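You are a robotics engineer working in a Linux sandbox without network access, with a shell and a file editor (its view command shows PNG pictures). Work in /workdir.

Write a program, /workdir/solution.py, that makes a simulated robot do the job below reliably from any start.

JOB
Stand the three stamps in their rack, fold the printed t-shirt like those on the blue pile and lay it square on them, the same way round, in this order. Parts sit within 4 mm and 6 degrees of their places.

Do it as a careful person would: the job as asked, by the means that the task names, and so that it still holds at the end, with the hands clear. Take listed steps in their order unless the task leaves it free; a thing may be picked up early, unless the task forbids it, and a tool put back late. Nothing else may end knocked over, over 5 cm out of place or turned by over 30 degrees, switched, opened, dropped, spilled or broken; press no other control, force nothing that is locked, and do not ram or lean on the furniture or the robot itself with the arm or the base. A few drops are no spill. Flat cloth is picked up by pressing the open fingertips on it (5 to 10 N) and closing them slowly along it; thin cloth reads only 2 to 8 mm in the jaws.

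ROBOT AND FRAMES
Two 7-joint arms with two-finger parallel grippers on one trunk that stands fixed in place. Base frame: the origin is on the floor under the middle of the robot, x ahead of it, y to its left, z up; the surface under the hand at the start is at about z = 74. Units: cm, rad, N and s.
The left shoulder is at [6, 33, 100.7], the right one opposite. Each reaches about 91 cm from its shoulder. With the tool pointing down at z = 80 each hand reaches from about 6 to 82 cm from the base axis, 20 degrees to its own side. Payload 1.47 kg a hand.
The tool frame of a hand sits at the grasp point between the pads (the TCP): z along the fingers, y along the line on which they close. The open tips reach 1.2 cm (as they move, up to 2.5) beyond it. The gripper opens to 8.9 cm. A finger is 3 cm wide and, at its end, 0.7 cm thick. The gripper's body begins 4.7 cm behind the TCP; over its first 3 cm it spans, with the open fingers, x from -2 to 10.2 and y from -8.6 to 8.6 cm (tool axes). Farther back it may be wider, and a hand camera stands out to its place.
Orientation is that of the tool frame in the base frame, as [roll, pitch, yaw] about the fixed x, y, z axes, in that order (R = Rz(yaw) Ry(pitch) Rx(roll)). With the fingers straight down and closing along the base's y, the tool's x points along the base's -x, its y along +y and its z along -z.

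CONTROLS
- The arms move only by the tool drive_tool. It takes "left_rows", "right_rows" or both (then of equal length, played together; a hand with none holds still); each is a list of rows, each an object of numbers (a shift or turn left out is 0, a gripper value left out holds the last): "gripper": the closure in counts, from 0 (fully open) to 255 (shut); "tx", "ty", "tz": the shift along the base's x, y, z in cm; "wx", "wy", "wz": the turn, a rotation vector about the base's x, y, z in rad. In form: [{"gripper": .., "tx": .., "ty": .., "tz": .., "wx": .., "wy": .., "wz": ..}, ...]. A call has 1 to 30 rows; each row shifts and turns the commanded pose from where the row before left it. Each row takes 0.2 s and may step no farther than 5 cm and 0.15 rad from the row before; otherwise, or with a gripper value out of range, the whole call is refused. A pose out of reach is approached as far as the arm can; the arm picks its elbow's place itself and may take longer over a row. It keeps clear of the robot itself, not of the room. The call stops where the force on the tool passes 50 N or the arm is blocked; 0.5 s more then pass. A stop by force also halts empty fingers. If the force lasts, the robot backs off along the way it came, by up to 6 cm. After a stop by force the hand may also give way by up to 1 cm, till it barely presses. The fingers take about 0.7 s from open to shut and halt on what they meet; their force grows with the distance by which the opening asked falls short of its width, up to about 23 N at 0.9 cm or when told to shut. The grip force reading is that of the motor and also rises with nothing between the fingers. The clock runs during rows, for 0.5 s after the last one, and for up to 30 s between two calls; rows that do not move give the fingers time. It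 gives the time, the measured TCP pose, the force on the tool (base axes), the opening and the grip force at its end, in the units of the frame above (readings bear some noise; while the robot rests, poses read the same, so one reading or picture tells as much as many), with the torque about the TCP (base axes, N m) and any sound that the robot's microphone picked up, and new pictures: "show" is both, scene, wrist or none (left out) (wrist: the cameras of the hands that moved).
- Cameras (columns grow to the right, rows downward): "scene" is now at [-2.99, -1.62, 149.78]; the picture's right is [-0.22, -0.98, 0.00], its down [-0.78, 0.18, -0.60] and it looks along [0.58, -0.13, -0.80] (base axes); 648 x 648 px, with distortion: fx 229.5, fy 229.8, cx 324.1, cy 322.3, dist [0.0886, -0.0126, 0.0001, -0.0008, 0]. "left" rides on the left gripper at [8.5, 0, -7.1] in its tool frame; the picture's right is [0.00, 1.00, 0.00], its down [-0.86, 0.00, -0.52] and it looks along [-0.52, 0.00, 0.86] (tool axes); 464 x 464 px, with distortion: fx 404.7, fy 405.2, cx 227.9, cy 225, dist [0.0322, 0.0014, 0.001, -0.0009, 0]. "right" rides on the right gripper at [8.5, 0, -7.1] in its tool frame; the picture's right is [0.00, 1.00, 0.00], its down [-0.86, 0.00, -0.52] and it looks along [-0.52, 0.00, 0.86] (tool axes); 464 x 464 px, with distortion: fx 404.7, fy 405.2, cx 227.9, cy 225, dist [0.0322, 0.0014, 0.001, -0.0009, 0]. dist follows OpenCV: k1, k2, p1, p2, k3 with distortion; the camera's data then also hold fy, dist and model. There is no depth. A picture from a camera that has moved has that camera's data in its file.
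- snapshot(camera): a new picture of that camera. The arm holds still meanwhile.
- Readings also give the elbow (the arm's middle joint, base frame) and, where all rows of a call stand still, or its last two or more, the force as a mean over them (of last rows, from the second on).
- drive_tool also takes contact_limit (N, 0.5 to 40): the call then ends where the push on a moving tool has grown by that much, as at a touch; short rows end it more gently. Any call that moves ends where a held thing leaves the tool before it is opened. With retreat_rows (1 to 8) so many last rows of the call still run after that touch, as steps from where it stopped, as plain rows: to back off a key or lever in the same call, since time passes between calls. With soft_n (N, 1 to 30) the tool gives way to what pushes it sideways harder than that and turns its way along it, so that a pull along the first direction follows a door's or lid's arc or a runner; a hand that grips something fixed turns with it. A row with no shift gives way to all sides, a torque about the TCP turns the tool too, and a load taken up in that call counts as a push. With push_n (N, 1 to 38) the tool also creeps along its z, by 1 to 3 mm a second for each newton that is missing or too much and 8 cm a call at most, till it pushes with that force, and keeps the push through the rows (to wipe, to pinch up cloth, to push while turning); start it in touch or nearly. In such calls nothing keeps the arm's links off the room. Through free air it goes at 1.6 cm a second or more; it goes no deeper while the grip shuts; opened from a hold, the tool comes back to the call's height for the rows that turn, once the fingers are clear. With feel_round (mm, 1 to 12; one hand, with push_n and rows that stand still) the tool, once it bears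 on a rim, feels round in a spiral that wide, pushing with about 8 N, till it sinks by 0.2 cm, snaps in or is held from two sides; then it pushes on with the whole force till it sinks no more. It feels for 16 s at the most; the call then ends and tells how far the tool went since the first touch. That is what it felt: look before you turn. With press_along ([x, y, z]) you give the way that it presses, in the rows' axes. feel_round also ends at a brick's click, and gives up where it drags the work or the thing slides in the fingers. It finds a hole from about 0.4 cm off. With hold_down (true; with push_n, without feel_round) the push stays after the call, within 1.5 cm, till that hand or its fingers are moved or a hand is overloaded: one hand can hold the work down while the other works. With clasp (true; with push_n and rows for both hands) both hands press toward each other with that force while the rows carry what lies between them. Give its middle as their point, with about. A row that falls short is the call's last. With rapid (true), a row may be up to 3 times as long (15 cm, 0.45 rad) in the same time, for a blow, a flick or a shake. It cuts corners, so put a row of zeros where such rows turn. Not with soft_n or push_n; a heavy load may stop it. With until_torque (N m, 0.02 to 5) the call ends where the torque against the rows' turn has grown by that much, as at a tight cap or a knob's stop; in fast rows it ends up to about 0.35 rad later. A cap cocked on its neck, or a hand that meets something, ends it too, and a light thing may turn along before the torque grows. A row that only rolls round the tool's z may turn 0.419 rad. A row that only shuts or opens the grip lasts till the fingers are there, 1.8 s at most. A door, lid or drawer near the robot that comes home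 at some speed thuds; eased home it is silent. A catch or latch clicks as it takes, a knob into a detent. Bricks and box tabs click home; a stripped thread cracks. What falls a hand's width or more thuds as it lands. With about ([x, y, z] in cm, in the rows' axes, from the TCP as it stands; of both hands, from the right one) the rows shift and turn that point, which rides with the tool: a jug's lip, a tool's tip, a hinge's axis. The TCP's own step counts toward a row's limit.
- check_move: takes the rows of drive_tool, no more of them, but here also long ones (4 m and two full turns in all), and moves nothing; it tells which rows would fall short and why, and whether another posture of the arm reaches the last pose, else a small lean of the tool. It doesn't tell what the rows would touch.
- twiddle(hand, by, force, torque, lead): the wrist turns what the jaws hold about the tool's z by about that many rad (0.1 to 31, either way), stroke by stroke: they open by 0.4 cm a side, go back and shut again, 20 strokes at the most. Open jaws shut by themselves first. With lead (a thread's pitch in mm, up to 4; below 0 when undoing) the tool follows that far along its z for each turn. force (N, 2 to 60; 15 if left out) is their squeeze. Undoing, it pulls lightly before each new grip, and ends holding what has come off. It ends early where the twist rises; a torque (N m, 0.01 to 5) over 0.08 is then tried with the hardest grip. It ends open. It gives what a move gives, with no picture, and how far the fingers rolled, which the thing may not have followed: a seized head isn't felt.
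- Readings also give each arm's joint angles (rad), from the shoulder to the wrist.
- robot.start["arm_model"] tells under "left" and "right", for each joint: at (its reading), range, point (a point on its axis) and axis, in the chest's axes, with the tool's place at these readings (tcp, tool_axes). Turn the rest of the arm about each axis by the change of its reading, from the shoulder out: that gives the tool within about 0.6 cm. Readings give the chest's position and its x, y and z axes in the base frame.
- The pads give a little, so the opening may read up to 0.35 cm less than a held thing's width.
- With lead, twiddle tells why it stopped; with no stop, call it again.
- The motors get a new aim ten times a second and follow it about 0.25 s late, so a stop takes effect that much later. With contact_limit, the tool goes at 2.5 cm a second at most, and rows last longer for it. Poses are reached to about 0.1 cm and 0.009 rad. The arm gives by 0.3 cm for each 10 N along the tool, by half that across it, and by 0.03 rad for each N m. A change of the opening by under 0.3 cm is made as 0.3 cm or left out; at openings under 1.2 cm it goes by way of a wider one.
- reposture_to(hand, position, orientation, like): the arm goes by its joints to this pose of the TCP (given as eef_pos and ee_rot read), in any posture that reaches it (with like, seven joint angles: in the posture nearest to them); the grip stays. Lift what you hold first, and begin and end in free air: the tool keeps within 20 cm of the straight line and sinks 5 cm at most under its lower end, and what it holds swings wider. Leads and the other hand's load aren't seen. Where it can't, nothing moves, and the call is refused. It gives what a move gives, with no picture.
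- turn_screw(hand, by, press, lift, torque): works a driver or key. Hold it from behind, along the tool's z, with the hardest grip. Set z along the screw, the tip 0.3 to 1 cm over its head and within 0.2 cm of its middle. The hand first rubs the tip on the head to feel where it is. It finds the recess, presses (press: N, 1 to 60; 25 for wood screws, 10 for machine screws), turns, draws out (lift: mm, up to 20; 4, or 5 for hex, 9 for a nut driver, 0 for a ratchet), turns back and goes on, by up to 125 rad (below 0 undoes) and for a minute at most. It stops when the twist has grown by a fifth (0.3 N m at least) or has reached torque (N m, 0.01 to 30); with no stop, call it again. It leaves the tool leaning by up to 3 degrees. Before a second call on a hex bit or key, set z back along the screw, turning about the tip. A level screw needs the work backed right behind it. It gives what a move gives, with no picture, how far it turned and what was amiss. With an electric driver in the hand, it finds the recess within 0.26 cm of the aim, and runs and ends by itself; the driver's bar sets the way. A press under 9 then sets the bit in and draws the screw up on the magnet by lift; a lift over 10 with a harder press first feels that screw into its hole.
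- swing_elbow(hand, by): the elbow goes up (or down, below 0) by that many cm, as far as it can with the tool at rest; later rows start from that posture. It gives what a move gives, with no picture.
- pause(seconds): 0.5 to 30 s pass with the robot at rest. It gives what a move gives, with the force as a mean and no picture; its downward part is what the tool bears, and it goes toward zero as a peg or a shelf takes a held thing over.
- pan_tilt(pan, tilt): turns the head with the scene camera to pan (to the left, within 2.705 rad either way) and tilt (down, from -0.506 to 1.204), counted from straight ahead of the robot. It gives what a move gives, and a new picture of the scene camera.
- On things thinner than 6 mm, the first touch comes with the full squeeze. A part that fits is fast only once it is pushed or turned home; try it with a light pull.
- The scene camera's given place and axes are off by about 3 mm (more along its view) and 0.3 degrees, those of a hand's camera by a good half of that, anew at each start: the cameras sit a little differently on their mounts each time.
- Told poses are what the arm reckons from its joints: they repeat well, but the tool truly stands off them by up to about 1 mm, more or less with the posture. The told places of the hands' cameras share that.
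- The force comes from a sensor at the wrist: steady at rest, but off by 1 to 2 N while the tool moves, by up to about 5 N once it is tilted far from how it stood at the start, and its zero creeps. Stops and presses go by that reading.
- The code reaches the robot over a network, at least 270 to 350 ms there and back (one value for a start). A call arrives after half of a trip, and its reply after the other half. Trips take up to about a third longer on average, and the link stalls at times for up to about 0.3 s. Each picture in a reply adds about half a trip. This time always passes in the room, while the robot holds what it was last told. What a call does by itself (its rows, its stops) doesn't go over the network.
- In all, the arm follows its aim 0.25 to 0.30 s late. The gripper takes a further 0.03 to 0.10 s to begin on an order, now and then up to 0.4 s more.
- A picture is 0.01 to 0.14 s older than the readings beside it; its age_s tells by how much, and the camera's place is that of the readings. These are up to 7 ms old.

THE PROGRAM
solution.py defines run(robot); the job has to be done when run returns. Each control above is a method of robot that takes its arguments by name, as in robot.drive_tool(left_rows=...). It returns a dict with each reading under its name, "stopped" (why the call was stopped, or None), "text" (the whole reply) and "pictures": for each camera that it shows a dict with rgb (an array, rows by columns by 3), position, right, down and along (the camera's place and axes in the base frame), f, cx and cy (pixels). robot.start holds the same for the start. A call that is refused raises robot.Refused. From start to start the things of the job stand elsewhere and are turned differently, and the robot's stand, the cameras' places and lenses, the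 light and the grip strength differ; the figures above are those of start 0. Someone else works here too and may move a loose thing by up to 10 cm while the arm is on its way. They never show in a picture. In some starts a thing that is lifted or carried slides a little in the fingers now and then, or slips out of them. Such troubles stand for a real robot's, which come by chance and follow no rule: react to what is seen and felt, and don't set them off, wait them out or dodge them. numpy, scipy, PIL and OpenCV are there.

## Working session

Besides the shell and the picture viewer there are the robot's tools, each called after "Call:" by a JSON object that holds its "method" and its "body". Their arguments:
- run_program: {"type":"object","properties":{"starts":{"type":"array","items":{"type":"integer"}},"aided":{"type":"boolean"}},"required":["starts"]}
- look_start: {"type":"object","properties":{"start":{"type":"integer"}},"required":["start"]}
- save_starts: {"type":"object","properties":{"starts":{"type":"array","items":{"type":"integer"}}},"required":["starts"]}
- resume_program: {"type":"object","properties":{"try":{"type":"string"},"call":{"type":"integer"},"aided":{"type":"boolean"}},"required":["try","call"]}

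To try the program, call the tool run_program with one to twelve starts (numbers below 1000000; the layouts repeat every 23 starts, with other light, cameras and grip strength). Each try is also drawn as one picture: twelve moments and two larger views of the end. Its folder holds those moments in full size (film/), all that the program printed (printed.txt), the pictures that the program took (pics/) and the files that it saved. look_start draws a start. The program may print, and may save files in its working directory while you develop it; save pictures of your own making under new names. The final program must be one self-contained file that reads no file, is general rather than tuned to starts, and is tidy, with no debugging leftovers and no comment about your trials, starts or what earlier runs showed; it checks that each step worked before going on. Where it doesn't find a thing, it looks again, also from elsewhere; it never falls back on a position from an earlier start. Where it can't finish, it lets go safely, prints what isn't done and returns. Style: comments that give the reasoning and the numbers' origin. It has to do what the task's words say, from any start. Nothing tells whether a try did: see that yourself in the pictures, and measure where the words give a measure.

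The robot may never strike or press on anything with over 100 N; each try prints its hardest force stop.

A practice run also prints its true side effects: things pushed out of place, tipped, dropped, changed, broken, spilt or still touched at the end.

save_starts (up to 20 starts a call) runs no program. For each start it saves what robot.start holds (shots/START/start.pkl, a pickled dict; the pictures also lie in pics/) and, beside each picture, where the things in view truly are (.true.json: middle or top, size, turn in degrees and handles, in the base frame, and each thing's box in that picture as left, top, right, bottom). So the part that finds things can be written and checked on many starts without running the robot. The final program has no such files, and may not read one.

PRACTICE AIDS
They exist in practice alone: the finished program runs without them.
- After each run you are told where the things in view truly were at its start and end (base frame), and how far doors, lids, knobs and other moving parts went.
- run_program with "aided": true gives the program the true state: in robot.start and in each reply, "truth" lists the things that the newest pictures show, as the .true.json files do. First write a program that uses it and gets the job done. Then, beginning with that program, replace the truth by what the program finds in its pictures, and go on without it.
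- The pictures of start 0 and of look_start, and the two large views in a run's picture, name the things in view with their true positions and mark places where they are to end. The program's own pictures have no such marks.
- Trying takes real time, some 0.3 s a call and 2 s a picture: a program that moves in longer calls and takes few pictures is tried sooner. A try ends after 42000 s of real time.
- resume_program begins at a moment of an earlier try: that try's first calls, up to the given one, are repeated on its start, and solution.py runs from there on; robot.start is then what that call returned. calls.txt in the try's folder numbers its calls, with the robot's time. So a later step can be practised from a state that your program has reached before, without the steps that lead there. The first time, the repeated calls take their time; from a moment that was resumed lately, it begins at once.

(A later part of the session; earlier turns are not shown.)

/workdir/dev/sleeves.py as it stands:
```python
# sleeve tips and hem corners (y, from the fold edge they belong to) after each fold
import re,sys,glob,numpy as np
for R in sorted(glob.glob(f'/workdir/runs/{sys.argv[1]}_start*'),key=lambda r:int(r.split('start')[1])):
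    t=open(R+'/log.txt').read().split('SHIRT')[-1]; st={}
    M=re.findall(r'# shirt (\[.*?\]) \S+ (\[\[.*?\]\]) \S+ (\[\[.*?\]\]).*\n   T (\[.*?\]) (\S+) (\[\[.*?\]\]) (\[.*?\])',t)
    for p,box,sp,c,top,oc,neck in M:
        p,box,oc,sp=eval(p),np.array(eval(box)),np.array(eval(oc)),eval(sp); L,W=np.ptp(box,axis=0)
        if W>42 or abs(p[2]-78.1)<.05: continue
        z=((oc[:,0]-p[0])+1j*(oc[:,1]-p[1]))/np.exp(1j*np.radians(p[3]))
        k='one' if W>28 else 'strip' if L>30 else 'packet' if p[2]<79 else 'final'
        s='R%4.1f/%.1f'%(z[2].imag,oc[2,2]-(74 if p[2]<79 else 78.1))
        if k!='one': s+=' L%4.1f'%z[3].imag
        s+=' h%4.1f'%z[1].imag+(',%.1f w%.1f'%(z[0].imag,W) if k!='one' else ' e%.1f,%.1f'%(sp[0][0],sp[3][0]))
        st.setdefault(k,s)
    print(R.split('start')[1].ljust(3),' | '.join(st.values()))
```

View /workdir/dev/a.png

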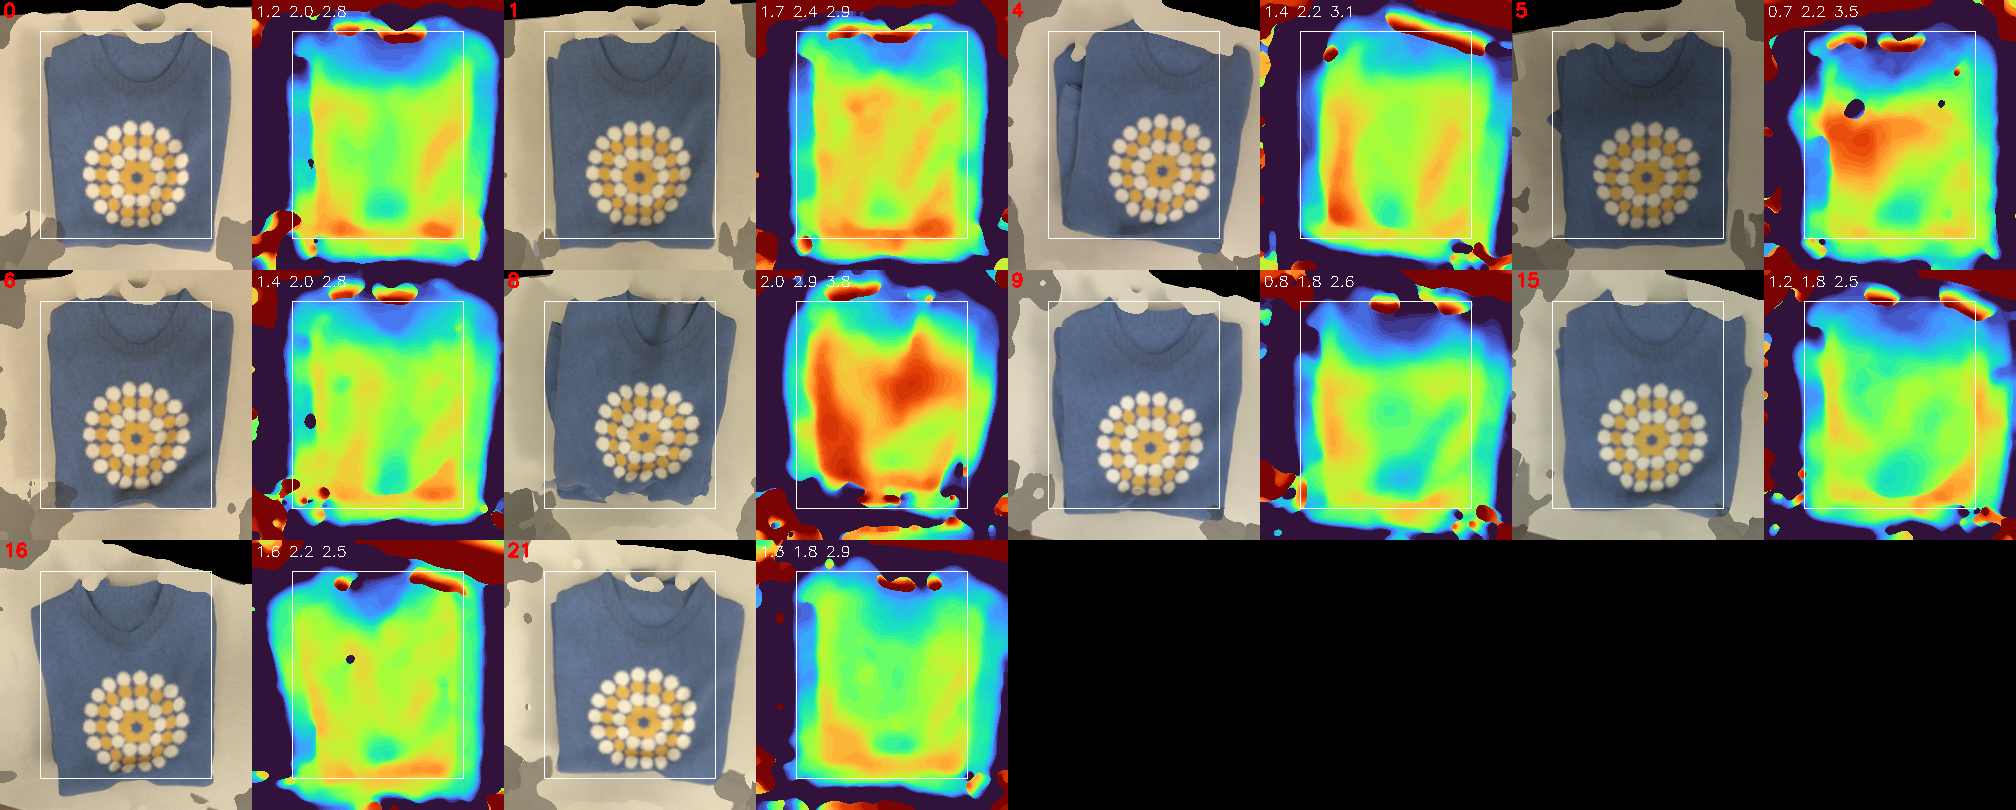

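View /workdir/dev/final016.png

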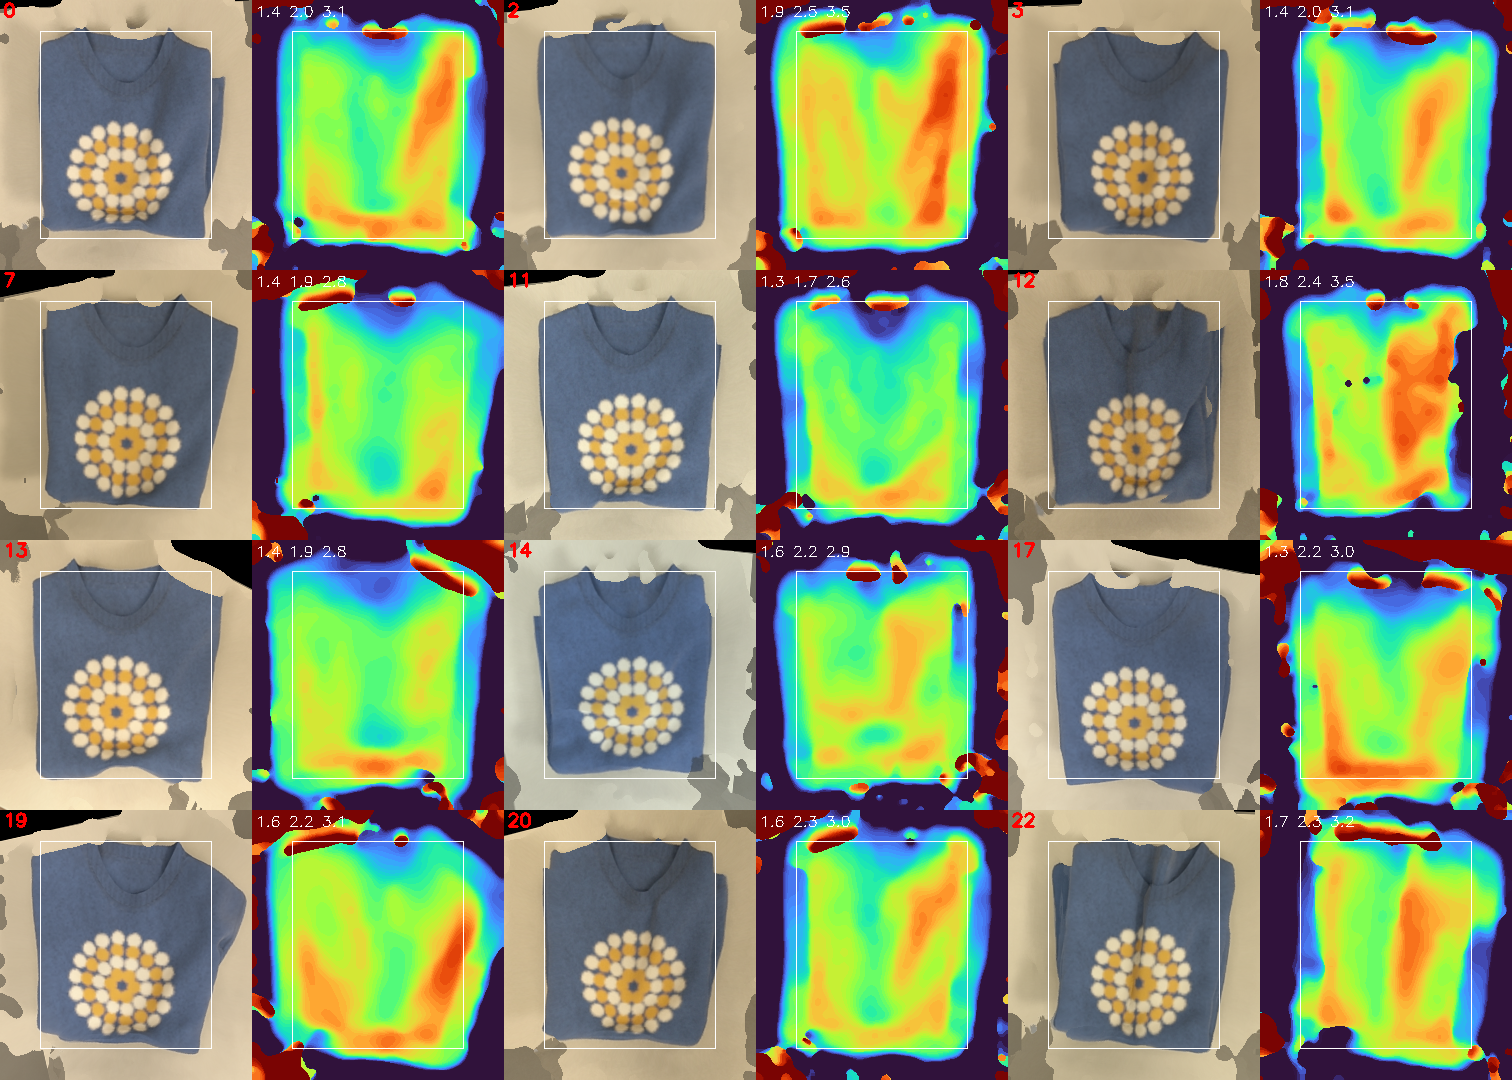

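```bash
cd /workdir/dev; grep -n "side\b\|V\[" p4_v016.py | sed -n 1,60p | cut -c1-170; sed -n '/def measure_pile/,/def check_unm/p' p4_v016.py; cat track.py; python track.py 017 0,1,4,6,9,16,21; python track.py 016 0,2,3,7,17
```

```text
21:    """The distance of complex points from a rectangle; negative inside it."""
47:                    self.fold_side(-1)
49:                    self.fold_side(1)
104:        """By how much the hands fall short of the side folds' pinches. `at` takes a point in
110:            aside = ((hem - right) / (shoulder - right)).imag * abs(shoulder - right)
111:            lacks += [abs(hem - left) - REACH, abs(shoulder - right) - REACH + 1, 18 - aside]
115:        along, end = at(1) - at(0), -7 + self.V['back'] - self.V['flat'] - 16
117:        for hand, side in zip(HANDS, (1, -1)):
118:            lacks += [self.table.front - 1.5 - at(-27.7 + 9.5j * side).real]
119:            for x in (end, -7 + self.V['back']):
120:                outward = at(x + 6.5j * side) - flat(SHOULDER[hand])
121:                lacks += [0.2 * (side * np.angle(along / outward, deg=True) - 62)]
242:    def fold_side(self, side):
243:        if side < 0:
246:        line = -V['line'] if side < 0 else V['line'] + 0.1
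247:        end = 3 if side < 0 else V['end']
248:        top = V['top1'] if side < 0 else V['top2']
251:                 "right": shirt.place.to_base((shoulder - 2.8, line - side * V['taper'], 0))}
252:        outward = spin([0, 0, shirt.place.yaw]) @ [0, side, 0]
255:        inward = -12 if side < 0 else -15.5
261:        self.pinch(ways(0, 0, V['pinch']))
263:                   ways(end - 10, V['mid']), ways(end - 6.5, 4.3), ways(end - 3, 2.3, step=1.5), ways(end, 1.2, step=1.2))
277:        half = np.ptp(edges) / 2 - V['hinset']
282:                both = {hand: tips_at(strip.to_base((x, side * (half + apart), up)), tilt @ tool(strip.yaw - 90 * side), opening, step)
283:                        for hand, side in zip(HANDS, (1, -1))}
287:        self.pinch(ways(0, 0, opening=V['hpinch']))
288:        H, back, lean, low, apart = V['H'], V['back'], V['hlean'], V['hlow'], V['apart']
289:        end = back - V['flat'] - 16
310:        for turn in range(V['turn'], 90, 5):
312:            clear = ((complex(*FOLDED) - V['aim']) / way).real + V['gap']
313:            middle = V['aim'] + (clear + FOLDED[0]) * way
315:            pinch = self.drag_pose(place.to_base((V['inset'] - FOLDED[0], 0, 0)), place.yaw, V['plean'], V['maxside'])
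351:        pile = self.pile._replace(yaw=self.pile.yaw + V['over'])
353:        note('beside', pile.to_own(packet.pos), packet.yaw - self.pile.yaw)  #DEV
354:        own = np.array([V['inset'] - shirt.size[0] / 2, 0, 0])
357:        axles = [flat(place.to_base(own)) + V['trail'] * back for place, back in zip((self.pile, packet), backs)]
363:            spot = curve(to_go) - (V['trail'] - slack) * back
369:            needs = [self.drag_pose(packet.to_base(own), packet.yaw, V['plean'], sideways)]
370:            needs += [way(to_go, V['slack'], V['up'], V['lean'], sideways) for to_go in np.linspace(0, distance - 5, 10)]
377:        self.pinch(ways(distance, 0, down, V['plean'], V['tpinch']))
378:        up, lean, slack, short = V['up'], V['lean'], V['slack'], V['short']
379:        self.carry(ways(distance, 0, down + 1.5, V['plean'], step=1), ways(distance - 1.5, 1, 2, (V['plean'] + lean) / 2), ways(distance - slack - 2, slack, up, lean)
383:        low, wide, lean2 = V['rz'], V['ropen'], V['lean2']
385:        self.carry(ways(0, short, low, lean2, wide / 2), ways(0, short, low, lean2, wide), ways(0, short - V['sweep'], low + 1, lean2, wide, 0.7), ways(0, short - V['
388:        if V['pat']:  #DEV
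392:                arms.travel("right", raised(w, 8)); arms.move("right", w); arms.move("right", *[arms.pose("right")] * 10, push_n=V['pat']); arms.rise(["right"], 16)  
    def measure_pile(self):
        self.pile = self.measure(self.pile, True).centre
        note('pile', self.pile)  #DEV

    def measure(self, place, folded=False):
        self.arms.park("left")
        self.arms.open_wide("right")
        aim = place.to_base((2 if folded else -1.5, 0, 0))
        picture = self.arms.look_down("right", aim, *((42, 180) if folded else (56, -90)))
        shirts = find_shirts(picture, aim, 42, 6)
        shirt = min(shirts, key=lambda shirt: np.linalg.norm(shirt.place.pos - place.pos))
        note('shirt', shirt.place, shirt.area, shirt.box, shirt.whole, [shirt.span(1, x) for x in ((-25, -15, -6, 4, 12) if shirt.size[0] > 42 else (-2, 4, 10))])  #DEV
        show_truth(self.arms)  #DEV
        return shirt

    def check_unmoved(self):
# the transfer in the true pile's axes: hand tips, mass centre, hem corners, neck, pile shift
import re,sys,glob,pickle,numpy as np
from scipy.spatial.transform import Rotation
starts=sys.argv[2].split(',')
if starts==['all']: starts=sorted((r.split('start')[1] for r in glob.glob(f'/workdir/runs/{sys.argv[1]}_start*')),key=int)
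for s in starts:
    R=f'/workdir/runs/{sys.argv[1]}_start{s}'; txt=open(R+'/log.txt').read()
    if 'PACKET' not in txt: print(s,'no packet'); continue
    L=pickle.load(open(R+'/log.pkl','rb')); n0=int(re.findall(r'@(\d+)',txt.split('PACKET')[1])[0])
    top=lambda tr:[t for t in tr or [] if t['name'].startswith('folded') and t['centre'][2]>76]
    p=[top(l[4])[0] for l in L if l[0]<n0 and top(l[4])][-1]; c=complex(*p['centre'][:2]); h=np.exp(1j*np.radians(p['yaw']+90))
    o=lambda v:(complex(*v[:2])-c)/h; f=lambda z:'%5.1f,%5.1f'%(z.real,z.imag)
    print('==',s,'pile',p['centre'][:2],p['yaw']+90,*re.findall(r'# (beside.*|lean slide.*)',txt)); last=None
    for n,cam,_,st,tr in L:
        t=[t for t in tr or [] if t['name'].startswith('printed')]
        if n<n0 or not t or t[0]['centre']==last: continue
        t=t[0]; last=t['centre']; M=Rotation.from_euler('xyz',st['right_ee_rot']).as_matrix(); tip=np.array(st['right_eef_pos'])+2.4*M[:,2]
        print(n,'tip',f(o(tip)),'%4.1f'%(tip[2]-78.1),'w%.1f'%st['right_gripper_width'],'| c',f(o(t['centre'])),'hem',*[f(o(k)) for k in t['own_corners'][:2]],'neck',f(o(t['neck'])),'ax %3.0f'%np.angle(o(t['neck'])-o(t['centre']),deg=True),'top',t['top_z'],*['pile '+f(o(q['centre']))+' %d'%(q['yaw']-p['yaw']) for q in top(tr)])
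== 0 pile [54.7, -59.0] -2.0 lean slide 16.0 beside [28.28, 7.06, -2.1] 15.5
148 tip  -4.1, -0.1 29.5 w8.9 | c -18.5, 49.8 hem -13.4, 52.0 -13.6, 44.9 neck  -6.1, 46.7 ax -14 top 77.6 pile   0.0,  0.0 0
150 tip -19.7, 52.8 -3.6 w8.9 | c -18.5, 49.8 hem -13.4, 52.0 -13.6, 44.9 neck  -6.1, 46.8 ax -13 top 77.6
155 tip  22.9,  6.8 27.1 w8.9 | c  26.7,  6.3 hem  30.2, 11.0  33.6,  4.8 neck  38.9, 10.3 ax  18 top 78.1 pile   0.0,  0.0 0
166 tip  -4.0, -0.2 31.0 w8.9 | c  -2.6, -1.3 hem   2.4,  2.2   4.0, -4.1 neck  10.4, -1.7 ax  -2 top 81.6 pile   0.0,  0.0 0
== 1 pile [52.0, -52.9] -4.0 lean slide 12.0 beside [29.09, 8.95, -2.1] 24.75
138 tip  -4.1, -0.1 29.5 w8.9 | c -21.9, 43.7 hem -17.3, 46.7 -15.9, 39.1 neck  -8.9, 41.7 ax  -9 top 77.6 pile   0.0,  0.0 0
140 tip -21.5, 45.0 -3.6 w8.9 | c -21.9, 43.7 hem -17.4, 46.7 -15.9, 39.1 neck  -8.9, 41.7 ax  -9 top 77.1
145 tip  25.3,  8.4 27.4 w8.9 | c  27.3,  8.2 hem  29.5, 13.4  34.9,  8.0 neck  39.2, 14.1 ax  26 top 77.7 pile   0.0,  0.0 0
156 tip  -4.1,  0.1 31.1 w8.8 | c  -2.5, -0.8 hem   3.2,  2.6   4.5, -4.3 neck  10.5, -0.8 ax   0 top 81.9 pile   0.0,  0.0 0
== 4 pile [59.1, -66.0] 15.0 lean slide 18.0 beside [26.34, 6.53, -2.1] 12.25
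159 tip  -4.2,  0.5 29.5 w8.9 | c  -2.6, 62.1 hem   2.1, 65.8   2.7, 56.5 neck   8.3, 56.5 ax -27 top 77.4 pile   0.0,  0.0 0
161 tip  -1.6, 65.5 -3.6 w8.9 | c  -2.6, 62.1 hem   2.0, 65.6   2.7, 56.5 neck   8.3, 56.4 ax -28 top 76.6
166 tip  22.9,  8.1 26.8 w8.9 | c  24.7,  5.7 hem  27.1, 11.5  33.0,  4.4 neck  37.8,  7.6 ax   8 top 78.0 pile   0.0,  0.0 0
177 tip  -4.2,  0.5 31.0 w8.9 | c  -1.6, -2.3 hem   2.9,  2.4   6.0, -5.9 neck  11.1, -5.3 ax -13 top 82.0 pile  -0.1, -0.2 1
== 6 pile [59.7, -58.2] -3.0 lean slide 28.0 beside [28.31, 7.02, -2.1] 16.5
163 tip  -4.0, -0.5 29.5 w8.9 | c -20.2, 53.8 hem -13.6, 56.3 -14.9, 47.9 neck  -7.5, 52.1 ax  -8 top 76.9 pile   0.0,  0.0 0
165 tip -22.0, 56.7 -3.6 w8.9 | c -20.2, 53.9 hem -13.6, 56.4 -14.9, 47.9 neck  -7.5, 52.1 ax  -8 top 76.7
170 tip  22.9,  6.7 26.9 w8.9 | c  26.7,  6.4 hem  31.7, 11.9  34.3,  3.8 neck  39.0, 10.9 ax  20 top 78.0 pile   0.0,  0.0 0
181 tip  -4.0, -0.3 31.0 w8.9 | c  -1.4, -1.2 hem   5.6,  2.9   5.0, -5.8 neck  11.4, -1.1 ax   0 top 81.6 pile   0.0,  0.0 0
== 9 pile [54.4, -56.4] 13.0 lean slide 10.0 beside [27.63, 6.88, -2.1] 11.25
147 tip  -4.3,  0.2 29.5 w8.9 | c  -0.5, 59.0 hem   5.2, 60.8   1.8, 52.4 neck   9.7, 52.7 ax -32 top 77.7 pile   0.0,  0.0 0
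149 tip   0.2, 59.9 -3.6 w8.9 | c  -0.5, 59.0 hem   5.1, 60.8   1.8, 52.4 neck   9.7, 52.6 ax -32 top 77.3
154 tip  25.4,  6.7 27.3 w8.9 | c  25.9,  6.4 hem  29.4, 11.9  32.9,  3.6 neck  38.4,  9.2 ax  13 top 77.8 pile   0.0,  0.0 0
165 tip  -4.2,  0.4 31.0 w8.9 | c  -2.0, -1.2 hem   3.6,  3.2   4.7, -5.5 neck  10.3, -2.1 ax  -4 top 81.6 pile   0.0,  0.0 0
== 16 pile [50.1, -60.8] 16.0 lean slide 0.0 beside [28.8, 7.31, -2.1] 17.25
126 tip  -4.3,  0.7 29.5 w8.9 | c  16.5, 47.1 hem  25.0, 45.9  21.3, 39.8 neck  26.1, 40.1 ax -36 top 77.0 pile   0.0,  0.0 0
128 tip  17.3, 48.7 -3.6 w8.9 | c  16.5, 47.1 hem  25.1, 45.9  21.3, 39.8 neck  26.1, 40.1 ax -36 top 76.9
133 tip  25.3,  7.1 27.4 w8.9 | c  27.6,  6.6 hem  34.0, 13.0  36.2,  6.2 neck  39.0, 10.2 ax  17 top 76.9 pile   0.0,  0.0 0
144 tip  -4.4,  0.9 30.9 w8.9 | c  -2.2, -0.4 hem   5.5,  4.3   6.2, -3.0 neck   9.8,  0.2 ax   3 top 81.4 pile   0.0,  0.0 0
== 21 pile [51.4, -56.3] 6.0 lean slide 8.0 beside [28.84, 7.2, -2.1] 17.0
125 tip  -4.1, -0.1 29.6 w8.9 | c   6.2, 46.4 hem  10.8, 49.1   6.9, 41.0 neck  16.9, 41.9 ax -23 top 77.4 pile   0.0,  0.0 0
127 tip   6.5, 47.6 -3.6 w8.9 | c   6.2, 46.4 hem  10.8, 49.1   6.9, 41.0 neck  16.9, 41.8 ax -24 top 77.2
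132 tip  25.3,  6.5 27.4 w8.9 | c  27.5,  6.6 hem  29.2, 11.6  31.4,  3.0 neck  38.7, 10.1 ax  18 top 77.2 pile   0.0,  0.0 0
143 tip  -4.1,  0.0 31.1 w8.9 | c  -1.6, -1.4 hem   8.5,  2.7   7.4, -6.8 neck   9.7, -2.5 ax  -5 top 81.5 pile   0.0,  0.0 0
== 0 pile [54.7, -59.0] -2.0 lean slide 12.0 beside [27.2, 15.64, -2.9] 44.0
126 tip  -4.1, 48.2 -3.6 w8.9 | c  -4.6, 46.5 hem   5.8, 46.9  -0.4, 38.7 neck   6.3, 42.0 ax -22 top 77.5
131 tip  23.9, 15.7 27.4 w8.9 | c  25.9, 15.5 hem  29.4, 25.4  34.6, 16.6 neck  34.1, 24.0 ax  46 top 77.5 pile   0.0,  0.0 0
136 tip  18.9,  6.5  7.4 w0.4 | c  21.6,  9.3 hem  23.0, 18.2  29.4,  9.7 neck  27.8, 17.4 ax  53 top 88.0 pile   0.0,  0.0 0
137 tip  13.0, -0.6  8.0 w0.4 | c  15.7,  2.1 hem  18.3, 10.6  23.2,  1.3 neck  23.0,  9.1 ax  44 top 88.6 pile   0.0,  0.0 0
138 tip   3.9, -4.2  8.1 w0.4 | c   9.3, -1.9 hem  15.1,  5.9  16.1, -4.6 neck  17.9,  2.8 ax  29 top 88.6 pile   0.0,  0.0 0
139 tip  -6.2,  0.1  8.1 w0.4 | c   0.2, -0.3 hem   9.7,  3.8   7.3, -6.3 neck  11.5, -0.1 ax   1 top 88.5 pile   0.0,  0.0 0
140 tip  -9.1, -0.0  1.8 w0.4 | c  -1.1, -0.3 hem   8.8,  3.7   6.6, -6.0 neck  10.6, -0.1 ax   1 top 82.5 pile   0.0,  0.0 0
141 tip -11.2, -0.1  6.9 w3.5 | c  -1.1, -0.3 hem   8.8,  3.7   6.7, -6.0 neck  10.6, -0.1 ax   1 top 81.8 pile   0.0,  0.0 0
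164 tip  -3.1, -0.2 31.5 w8.9 | c  -1.1, -0.3 hem   8.9,  3.7   6.8, -6.0 neck  10.7, -0.0 ax   2 top 81.3 pile   0.0,  0.0 0
== 2 pile [56.2, -48.6] -5.0 lean slide 20.0 beside [27.23, -0.2, -2.9] 2.75
136 tip  -5.2, 43.4 -3.6 w8.9 | c  -3.3, 42.3 hem   6.2, 43.4   2.5, 34.8 neck   8.4, 39.0 ax -16 top 77.9 pile   0.0,  0.0 0
141 tip  24.0, -0.6 27.4 w8.9 | c  25.9,  0.6 hem  34.4,  5.2  34.0, -4.2 neck  38.0,  1.8 ax   6 top 78.0 pile   0.0,  0.0 0
144 tip  15.9,  0.1 -2.7 w4.0 | c  25.9,  0.6 hem  34.4,  5.2  34.0, -4.2 neck  38.0,  1.8 ax   6 top 78.0 pile   0.0,  0.0 0
146 tip  13.6,  0.4  7.4 w0.4 | c  19.3,  0.5 hem  26.7,  5.1  26.1, -4.5 neck  30.7,  1.6 ax   6 top 86.8 pile   0.0,  0.0 0
147 tip   6.6,  0.7  8.0 w0.4 | c  13.1,  0.6 hem  20.2,  5.3  19.8, -4.4 neck  24.5,  1.6 ax   5 top 87.4 pile   0.0,  0.0 0
148 tip  -0.8,  0.6  8.0 w0.4 | c   7.6,  0.5 hem  14.5,  4.6  14.6, -4.5 neck  17.9,  0.9 ax   2 top 87.3 pile   0.0,  0.0 0
149 tip  -8.1,  0.3  8.0 w0.4 | c   0.1,  0.4 hem   8.1,  5.1   7.9, -4.6 neck  12.1,  1.7 ax   6 top 87.4 pile   0.0,  0.0 0
150 tip -10.4,  0.1  1.8 w0.3 | c  -0.6,  0.3 hem   7.8,  5.0   7.8, -4.5 neck  11.9,  1.4 ax   5 top 81.8 pile   0.0,  0.0 0
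174 tip  -3.4, -0.2 31.5 w8.8 | c  -0.5,  0.4 hem   7.8,  5.0   7.8, -4.6 neck  11.8,  1.5 ax   5 top 81.2 pile   0.0,  0.0 0
== 3 pile [63.4, -53.8] -2.0 lean slide 26.0 beside [26.11, 17.32, -2.9] 50.25
181 tip  -7.8, 52.5 -3.7 w8.9 | c  -8.3, 47.7 hem   2.1, 47.7  -2.5, 41.5 neck   2.3, 42.2 ax -28 top 78.0
186 tip  20.8, 16.6 27.1 w8.9 | c  25.3, 16.7 hem  27.9, 26.6  32.7, 21.1 neck  33.1, 25.8 ax  49 top 78.0 pile   0.0,  0.0 0
191 tip  18.7,  6.9  7.7 w0.4 | c  21.4, 10.5 hem  21.9, 19.3  27.5, 14.2 neck  27.8, 18.8 ax  53 top 87.8 pile   0.0,  0.0 0
192 tip  13.0, -0.8  8.3 w0.4 | c  15.9,  2.5 hem  17.3, 11.0  22.0,  5.3 neck  23.0,  9.7 ax  46 top 88.5 pile   0.0,  0.0 0
193 tip   4.0, -4.7  8.3 w0.4 | c   9.6, -2.1 hem  14.1,  5.6  16.4, -1.9 neck  18.3,  1.8 ax  24 top 88.5 pile  -0.1, -0.0 0
194 tip  -6.3, -0.0  8.3 w0.4 | c   0.3, -0.6 hem   9.7,  3.3   8.0, -3.8 neck  11.6, -1.5 ax  -5 top 88.4 pile  -0.1, -0.0 0
195 tip  -9.4, -0.1  2.2 w0.4 | c  -1.3, -0.6 hem   8.7,  3.4   7.2, -3.5 neck  10.3, -1.4 ax  -4 top 82.5 pile  -0.1, -0.0 0
196 tip -11.5, -0.2  7.2 w3.4 | c  -1.4, -0.6 hem   8.7,  3.4   7.2, -3.5 neck  10.3, -1.4 ax  -4 top 82.0 pile  -0.1, -0.0 0
== 7 pile [54.0, -66.6] -11.0 lean slide 26.0 beside [27.97, 2.46, -2.9] 10.25
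126 tip -14.7, 55.9 -3.6 w8.9 | c -12.0, 53.4 hem  -2.7, 54.9  -5.8, 46.6 neck  -0.3, 50.5 ax -14 top 77.5
131 tip  20.4,  3.2 26.5 w8.9 | c  26.8,  3.2 hem  34.3,  9.0  35.3,  0.2 neck  38.4,  6.1 ax  14 top 77.8 pile   0.0,  0.0 0
136 tip  15.4,  0.7  7.4 w0.4 | c  19.9,  1.4 hem  26.0,  6.8  26.7, -2.6 neck  30.3,  3.3 ax  10 top 87.6 pile   0.0,  0.0 0
137 tip   8.4, -0.4  8.0 w0.4 | c  13.2,  0.1 hem  19.7,  5.1  19.4, -4.3 neck  23.7,  1.2 ax   6 top 88.2 pile   0.0,  0.0 0
138 tip   0.9, -0.9  8.0 w0.4 | c   7.9, -0.5 hem  14.8,  4.4  14.0, -4.9 neck  17.4, -0.1 ax   3 top 88.1 pile   0.0,  0.0 0
139 tip  -6.5, -0.3  7.9 w0.4 | c   0.5, -0.4 hem   9.1,  4.0   7.7, -5.2 neck  11.8, -0.5 ax  -0 top 88.0 pile   0.0,  0.0 0
140 tip  -9.5, -0.3  1.8 w0.4 | c  -0.5, -0.4 hem   8.7,  3.9   7.3, -5.2 neck  11.4, -0.4 ax  -0 top 82.4 pile   0.0,  0.0 0
141 tip -11.6, -0.5  6.9 w3.5 | c  -0.5, -0.4 hem   8.7,  3.9   7.4, -5.2 neck  11.4, -0.4 ax  -0 top 81.5 pile   0.0,  0.0 0
== 17 pile [56.6, -46.6] 11.0 lean slide 0.0 beside [22.21, 21.61, -2.9] 59.5
174 tip  10.4, 43.8 -3.7 w8.9 | c   8.6, 41.9 hem  18.8, 41.2  12.2, 34.1 neck  18.4, 34.7 ax -36 top 78.1
178 tip  18.6, 21.6 27.4 w8.9 | c  21.5, 20.6 hem  21.0, 30.8  28.7, 25.4 neck  27.3, 31.4 ax  62 top 78.2 pile   0.0,  0.0 0
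183 tip  17.9,  9.5  7.4 w0.8 | c  19.6, 12.7 hem  15.3, 20.0  24.5, 17.0 neck  21.6, 23.1 ax  79 top 87.9 pile   0.0,  0.0 0
184 tip  15.2, -0.8  8.1 w0.8 | c  17.0,  2.7 hem  14.1, 10.7  22.1,  6.0 neck  20.3, 12.3 ax  71 top 88.5 pile   0.0,  0.0 0
185 tip   6.3, -7.5  7.9 w0.8 | c  10.3, -4.5 hem  12.8,  4.7  16.1, -3.5 neck  17.0,  3.4 ax  50 top 88.3 pile   0.0,  0.0 0
186 tip  -6.7,  0.4  7.9 w0.8 | c  -0.9, -1.0 hem   7.5,  3.4   5.8, -6.2 neck  10.8, -1.1 ax  -0 top 88.2 pile   0.0,  0.0 0
187 tip  -9.6,  0.1  1.9 w0.8 | c  -2.4, -1.2 hem   6.4,  3.6   5.3, -5.7 neck   9.8, -0.6 ax   3 top 82.4 pile   0.0,  0.0 0
188 tip -11.7,  0.2  7.0 w3.4 | c  -2.4, -1.2 hem   6.4,  3.6   5.4, -5.7 neck   9.8, -0.6 ax   3 top 82.0 pile   0.0,  0.0 0
```

```bash
cd /workdir/dev; python sleeves.py 016; python sleeves.py 015 | cut -c1-110; ls ../runs/016_start0 ../runs/017_start0; grep -h "# table" ../runs/017_start*/log.txt; cat mock.py
```

```text
0   R 3.5/0.1 h-2.6 e-8.3,-8.5 | R 1.8/0.1 L-4.5 h-3.9,4.8 w18.4 | R-1.7/0.6 L-3.8 h-6.1,3.9 w20.2 | R-2.0/0.6 L-4.4 h-6.3,3.4 w19.9
2   R 4.1/0.6 h-3.1 e-8.8,-8.6 | R 2.4/0.1 L-4.3 h-4.6,2.9 w19.2 | R-2.5/1.2 L-4.2 h-5.9,3.4 w20.2 | R-2.5/0.6 L-4.8 h-6.1,3.5 w19.8
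3   R 4.2/0.5 h-3.0 e-8.4,-8.3 | R 2.8/0.1 L-3.8 h-3.5,3.1 w17.9 | R 0.1/0.5 L-2.8 h-2.9,4.7 w18.9 | R 0.8/0.5 L-2.5 h-1.8,5.2 w18.9
7   R 5.0/0.6 h-3.6 e-8.5,-8.8 | R 4.9/0.1 L-5.9 h-4.4,2.9 w18.6 | R 1.7/1.3 L-4.2 h-4.8,3.9 w20.6 | R 1.4/0.6 L-4.5 h-4.6,4.5 w20.9
11  R 5.3/0.1 h-2.8 e-8.6,-8.5 | R 5.3/0.1 L-5.6 h-3.4,3.7 w18.2 | R 4.4/0.9 L-4.3 h-4.4,4.9 w19.3 | R 4.5/1.0 L-4.2 h-4.7,4.5 w19.6
12  R 1.9/0.1 h-2.7 e-8.2,-8.2 | R 2.1/0.1 L-5.3 h-2.6,3.4 w18.2 | R-2.6/1.0 L-3.0 h-3.3,4.1 w18.6 | R-2.0/0.9 L-2.8 h-2.5,4.4 w18.5
13  R 4.4/0.6 h-3.1 e-8.8,-8.9 | R 3.0/0.1 L-4.4 h-4.7,3.0 w19.2 | R-0.7/0.7 L-5.1 h-5.9,3.8 w20.4 | R-0.4/0.6 L-5.1 h-4.9,3.6 w20.6
14  R 4.7/0.8 h-2.6 e-8.1,-8.1 | R 4.5/0.1 L-5.3 h-3.1,2.9 w18.0 | R-1.1/0.6 L-4.3 h-4.2,3.6 w18.8 | R-0.6/0.6 L-4.2 h-3.5,3.8 w18.8
17  R 2.5/0.1 h-2.5 e-8.6,-8.5 | R 0.3/0.1 L-3.8 h-3.6,3.5 w18.2 | R-3.5/0.9 L-3.8 h-4.6,5.1 w19.6 | R-4.3/0.8 L-4.9 h-5.4,4.0 w19.2
19  R 0.7/0.1 h-2.5 e-8.3,-8.5 | R 1.7/0.1 L-4.7 h-3.0,3.7 w18.8 | R-2.9/0.7 L-2.1 h-5.8,3.6 w22.6 | R-4.2/0.8 L-2.7 h-7.7,2.4 w22.9
20  R 2.8/0.1 h-2.7 e-8.4,-8.1 | R 2.0/0.1 L-4.8 h-3.4,3.6 w18.5 | R-0.7/0.5 L-3.1 h-5.6,5.0 w19.8 | R-0.9/0.5 L-3.2 h-6.0,4.9 w19.6
22  R 2.0/0.1 h-1.6 e-7.9,-8.1 | R 1.1/0.1 L-5.9 h-2.2,3.3 w18.5 | R-2.4/0.8 L-4.1 h-3.6,3.3 w18.9 | R-2.4/0.9 L-4.1 h-3.0,3.0 w19.5
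0   R 3.2/0.1 h-3.0 e-8.5,-8.2 | R 1.5/0.1 L-4.9 h-3.9,5.5 w19.6 | R-4.6/2.3 L-3.6 h-4.2,7.1 w21.3 | R-4.0/1.7
1   R 4.0/0.7 h-3.7 e-8.9,-8.8 | R 3.2/0.1 L-4.4 h-4.4,4.2 w19.2 | R 1.4/0.5 L-3.2 h-4.8,4.9 w20.1 | R 2.0/0.6
2   R 5.7/0.1 h-4.0 e-9.2,-9.1 | R 4.3/0.1 L-4.9 h-4.8,3.1 w19.3 | R-0.6/0.7 L-4.6 h-5.6,2.6 w20.9 | R-1.3/0.6
3   R 4.2/0.1 h-3.4 e-8.8,-8.6 | R 2.1/0.1 L-5.1 h-4.2,6.1 w20.3 | R-0.6/0.5 L-3.3 h-5.2,6.8 w20.8 | R-8.5/0.2
4   R 5.4/0.1 h-2.6 e-8.2,-8.2 | R 4.0/0.1 L-4.5 h-4.4,3.5 w19.0 | R 1.4/0.6 L-4.2 h-4.1,3.4 w19.6 | R 0.3/0.6
5   R 1.9/0.2 h-3.5 e-8.9,-8.5 | R 0.5/0.1 L-5.3 h-5.3,5.0 w20.0 | R-5.0/1.0 L-3.4 h-5.3,5.5 w20.7 | R-5.3/0.7
6   R 4.1/0.1 h-2.7 e-8.6,-8.8 | R 3.0/0.1 L-2.7 h-3.8,5.0 w19.6 | R-3.1/0.5 L-2.9 h-4.9,7.8 w21.0 | R-7.8/1.1
8   R 6.1/0.1 h-2.8 e-8.1,-8.1 | R 6.6/0.1 L-3.7 h-6.5,3.6 w20.3 | R 4.1/0.7 L-3.4 h-4.7,7.0 w20.8 | R 5.0/0.6
10  R 4.2/0.1 h-3.7 e-8.8,-8.9 | R 2.3/0.1 L-4.6 h-5.3,3.2 w19.5 | R-1.8/0.6 L-4.8 h-6.0,2.5 w19.5 | R-1.1/0.6
12  R 3.9/0.1 h-2.7 e-8.1,-8.0 | R 2.9/0.1 L-5.2 h-3.2,4.1 w18.8 | R-1.7/1.0 L-1.9 h-4.2,2.8 w19.7 | R-2.1/1.0
15  R 1.8/0.1 h-2.3 e-8.0,-8.1 | R 1.5/0.1 L-5.1 h-4.4,5.5 w18.8 | R-0.2/0.5 L-2.4 h-3.4,6.7 w20.0 | R 0.3/0.5
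16  R 4.0/0.1 h-3.5 e-9.0,-8.8 | R 2.4/0.1 L-3.0 h-5.6,4.0 w19.0 | R-2.1/0.5 L-3.1 h-6.8,3.7 w20.4 | R-1.8/0.6
../runs/016_start0:
calls.txt
film.png
log.pkl
log.txt
printed.txt
solution.py

../runs/017_start0:
calls.txt
film
film.png
log.pkl
log.txt
pics
printed.txt
solution.py
   # table [32.8, -90.0, 50.0]
   # table [27.8, -85.0, 55.0]
   # table [32.3, -85.0, 55.0]
   # table [27.8, -79.0, 61.0]
   # table [33.3, -90.0, 50.0]
   # table [42.3, -94.0, 46.0]
   # table [33.8, -90.5, 49.5]
   # table [38.8, -94.5, 45.5]
   # table [37.8, -79.0, 61.0]
   # table [37.8, -89.5, 50.5]
   # table [28.3, -90.0, 50.0]
   # table [37.8, -90.5, 49.5]
# kinematic mock: replays saved pictures to catch plain coding errors in the shirt part
from util import *
import sys,copy
exec(''.join(open(f).read() for f in ('p1_base.py','p2_stamps.py','p3_see.py','p4_fold.py','harness.py','e5.py')))
class Fake:
    class Refused(Exception): pass
    truth=None
    def __init__(s,n): s.start=load(n); s.st={k:v for k,v in s.start.items() if k!='pictures'}; s.worst=0
    def rep(s): return dict(s.st,pictures={},text='',stopped=None)
    def chk(s,h):
        w=Waypoint(np.array(s.st[h+'_eef_pos']),Rotation.from_euler('xyz',s.st[h+'_ee_rot']).as_matrix())
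        if (stretch(h,w)>63.4 or abs(wrist_roll(h,w))>163) and np.linalg.norm(w.pos-s.worst)>9: s.worst=w.pos; print('   !!',h,w.pos.round(1),round(stretch(h,w),1),round(wrist_roll(h,w)))
    def drive_tool(s,**k):
        for h in HANDS:
            for r in k.get(h+'_rows',[]):
                s.st[h+'_eef_pos']=np.add(s.st[h+'_eef_pos'],[r['tx'],r['ty'],r['tz']])
                s.st[h+'_ee_rot']=(Rotation.from_rotvec([r['wx'],r['wy'],r['wz']])*Rotation.from_euler('xyz',s.st[h+'_ee_rot'])).as_euler('xyz')
                if 'gripper' in r: s.st[h+'_gripper_width']=max(.35,8.9*(1-r['gripper']/255))
                s.chk(h)
        return s.rep()
    def check_move(s,**k): return {'text':''}
    def reposture_to(s,hand,position,orientation,like): s.st[hand+'_eef_pos']=position; s.st[hand+'_ee_rot']=orientation; s.chk(hand); return s.rep()
    def snapshot(s,camera): return {'pictures':{camera:s.start['pictures'][camera]}}
half=[(-27.7,16.6),(0,16.6),(-.5,20),(6.9,25.2),(12.5,17),(16.3,7),(15.3,0)]
poly=np.array(half+[(x,-y) for x,y in half[::-1]],np.float32)
g=np.array(list(product(np.arange(-30,20,1/6),np.arange(-27,27,1/6),[0])))
FLAT=Shirt.__new__(Shirt); FLAT.points=g[[cv2.pointPolygonTest(poly,(float(a),float(b)),False)>0 for a,b,_ in g]]
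def shape(stage):
    s=copy.copy(FLAT); p=s.points
    if stage>=1: p=p[p[:,1]>-9.0]
    if stage>=2: p=p[p[:,1]<9.0]
    if stage>=3: p=p[p[:,0]>-19]
    if stage>=4: p=p[p[:,0]>-7.3]
    s.points=p; s.rim=p[np.array([len(x) for x in cKDTree(p).query_ball_point(p,0.18)])<5]; return s
SH=[shape(k) for k in range(5)]
for n in map(int,sys.argv[1:]):
    print('start',n); f=Fake(n); set_variant(f.start); V['slip']=0; arms=Arms(f); T=truth(n); sc=arms.picture('scene'); f.start=load(n); tb=find_table(sc)
    t=[t for t in T if t['name']=='stamp rack'][0]; c=[t for t in T if t['name'].startswith('printed')][0]['centre']
    j=ShirtJob(arms,tb,Place(*t['centre'][:2],74,t['yaw']))
    j.pile=[s for s in find_shirts(Plan(sc,(60,-40,77.5),70,2)) if s.place.y<c[1]-25][0].point_collar(0).centre
    stage=[0]; j.clutter=np.array([complex(tb.front+66,y) for y in range(int(tb.right+20),int(tb.right+27))])
    def measure(place,*a,**k):
        fr=sys._getframe(1); caller=fr.f_code.co_name
        stage[0]={'fold_side':stage[0]+1,'tuck_hem':3,'fold_in_half':4}.get(caller,stage[0])
        s=copy.copy(SH[stage[0]]); s.place=place; return s
    j.measure=measure; j.check_unmoved=lambda:None; j.shirt=measure(Place(c[0]+4.6,c[1],74.4,0)); j.find_both=lambda:None; j.measure_pile=lambda p:None
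    try: j.run()
    except Trouble as e: print('TROUBLE',e)
```

```bash
cd /workdir/dev; python st.py 017 0,1,5,6,8,9,15,4 0,1 8
```

```text
(no output)
```

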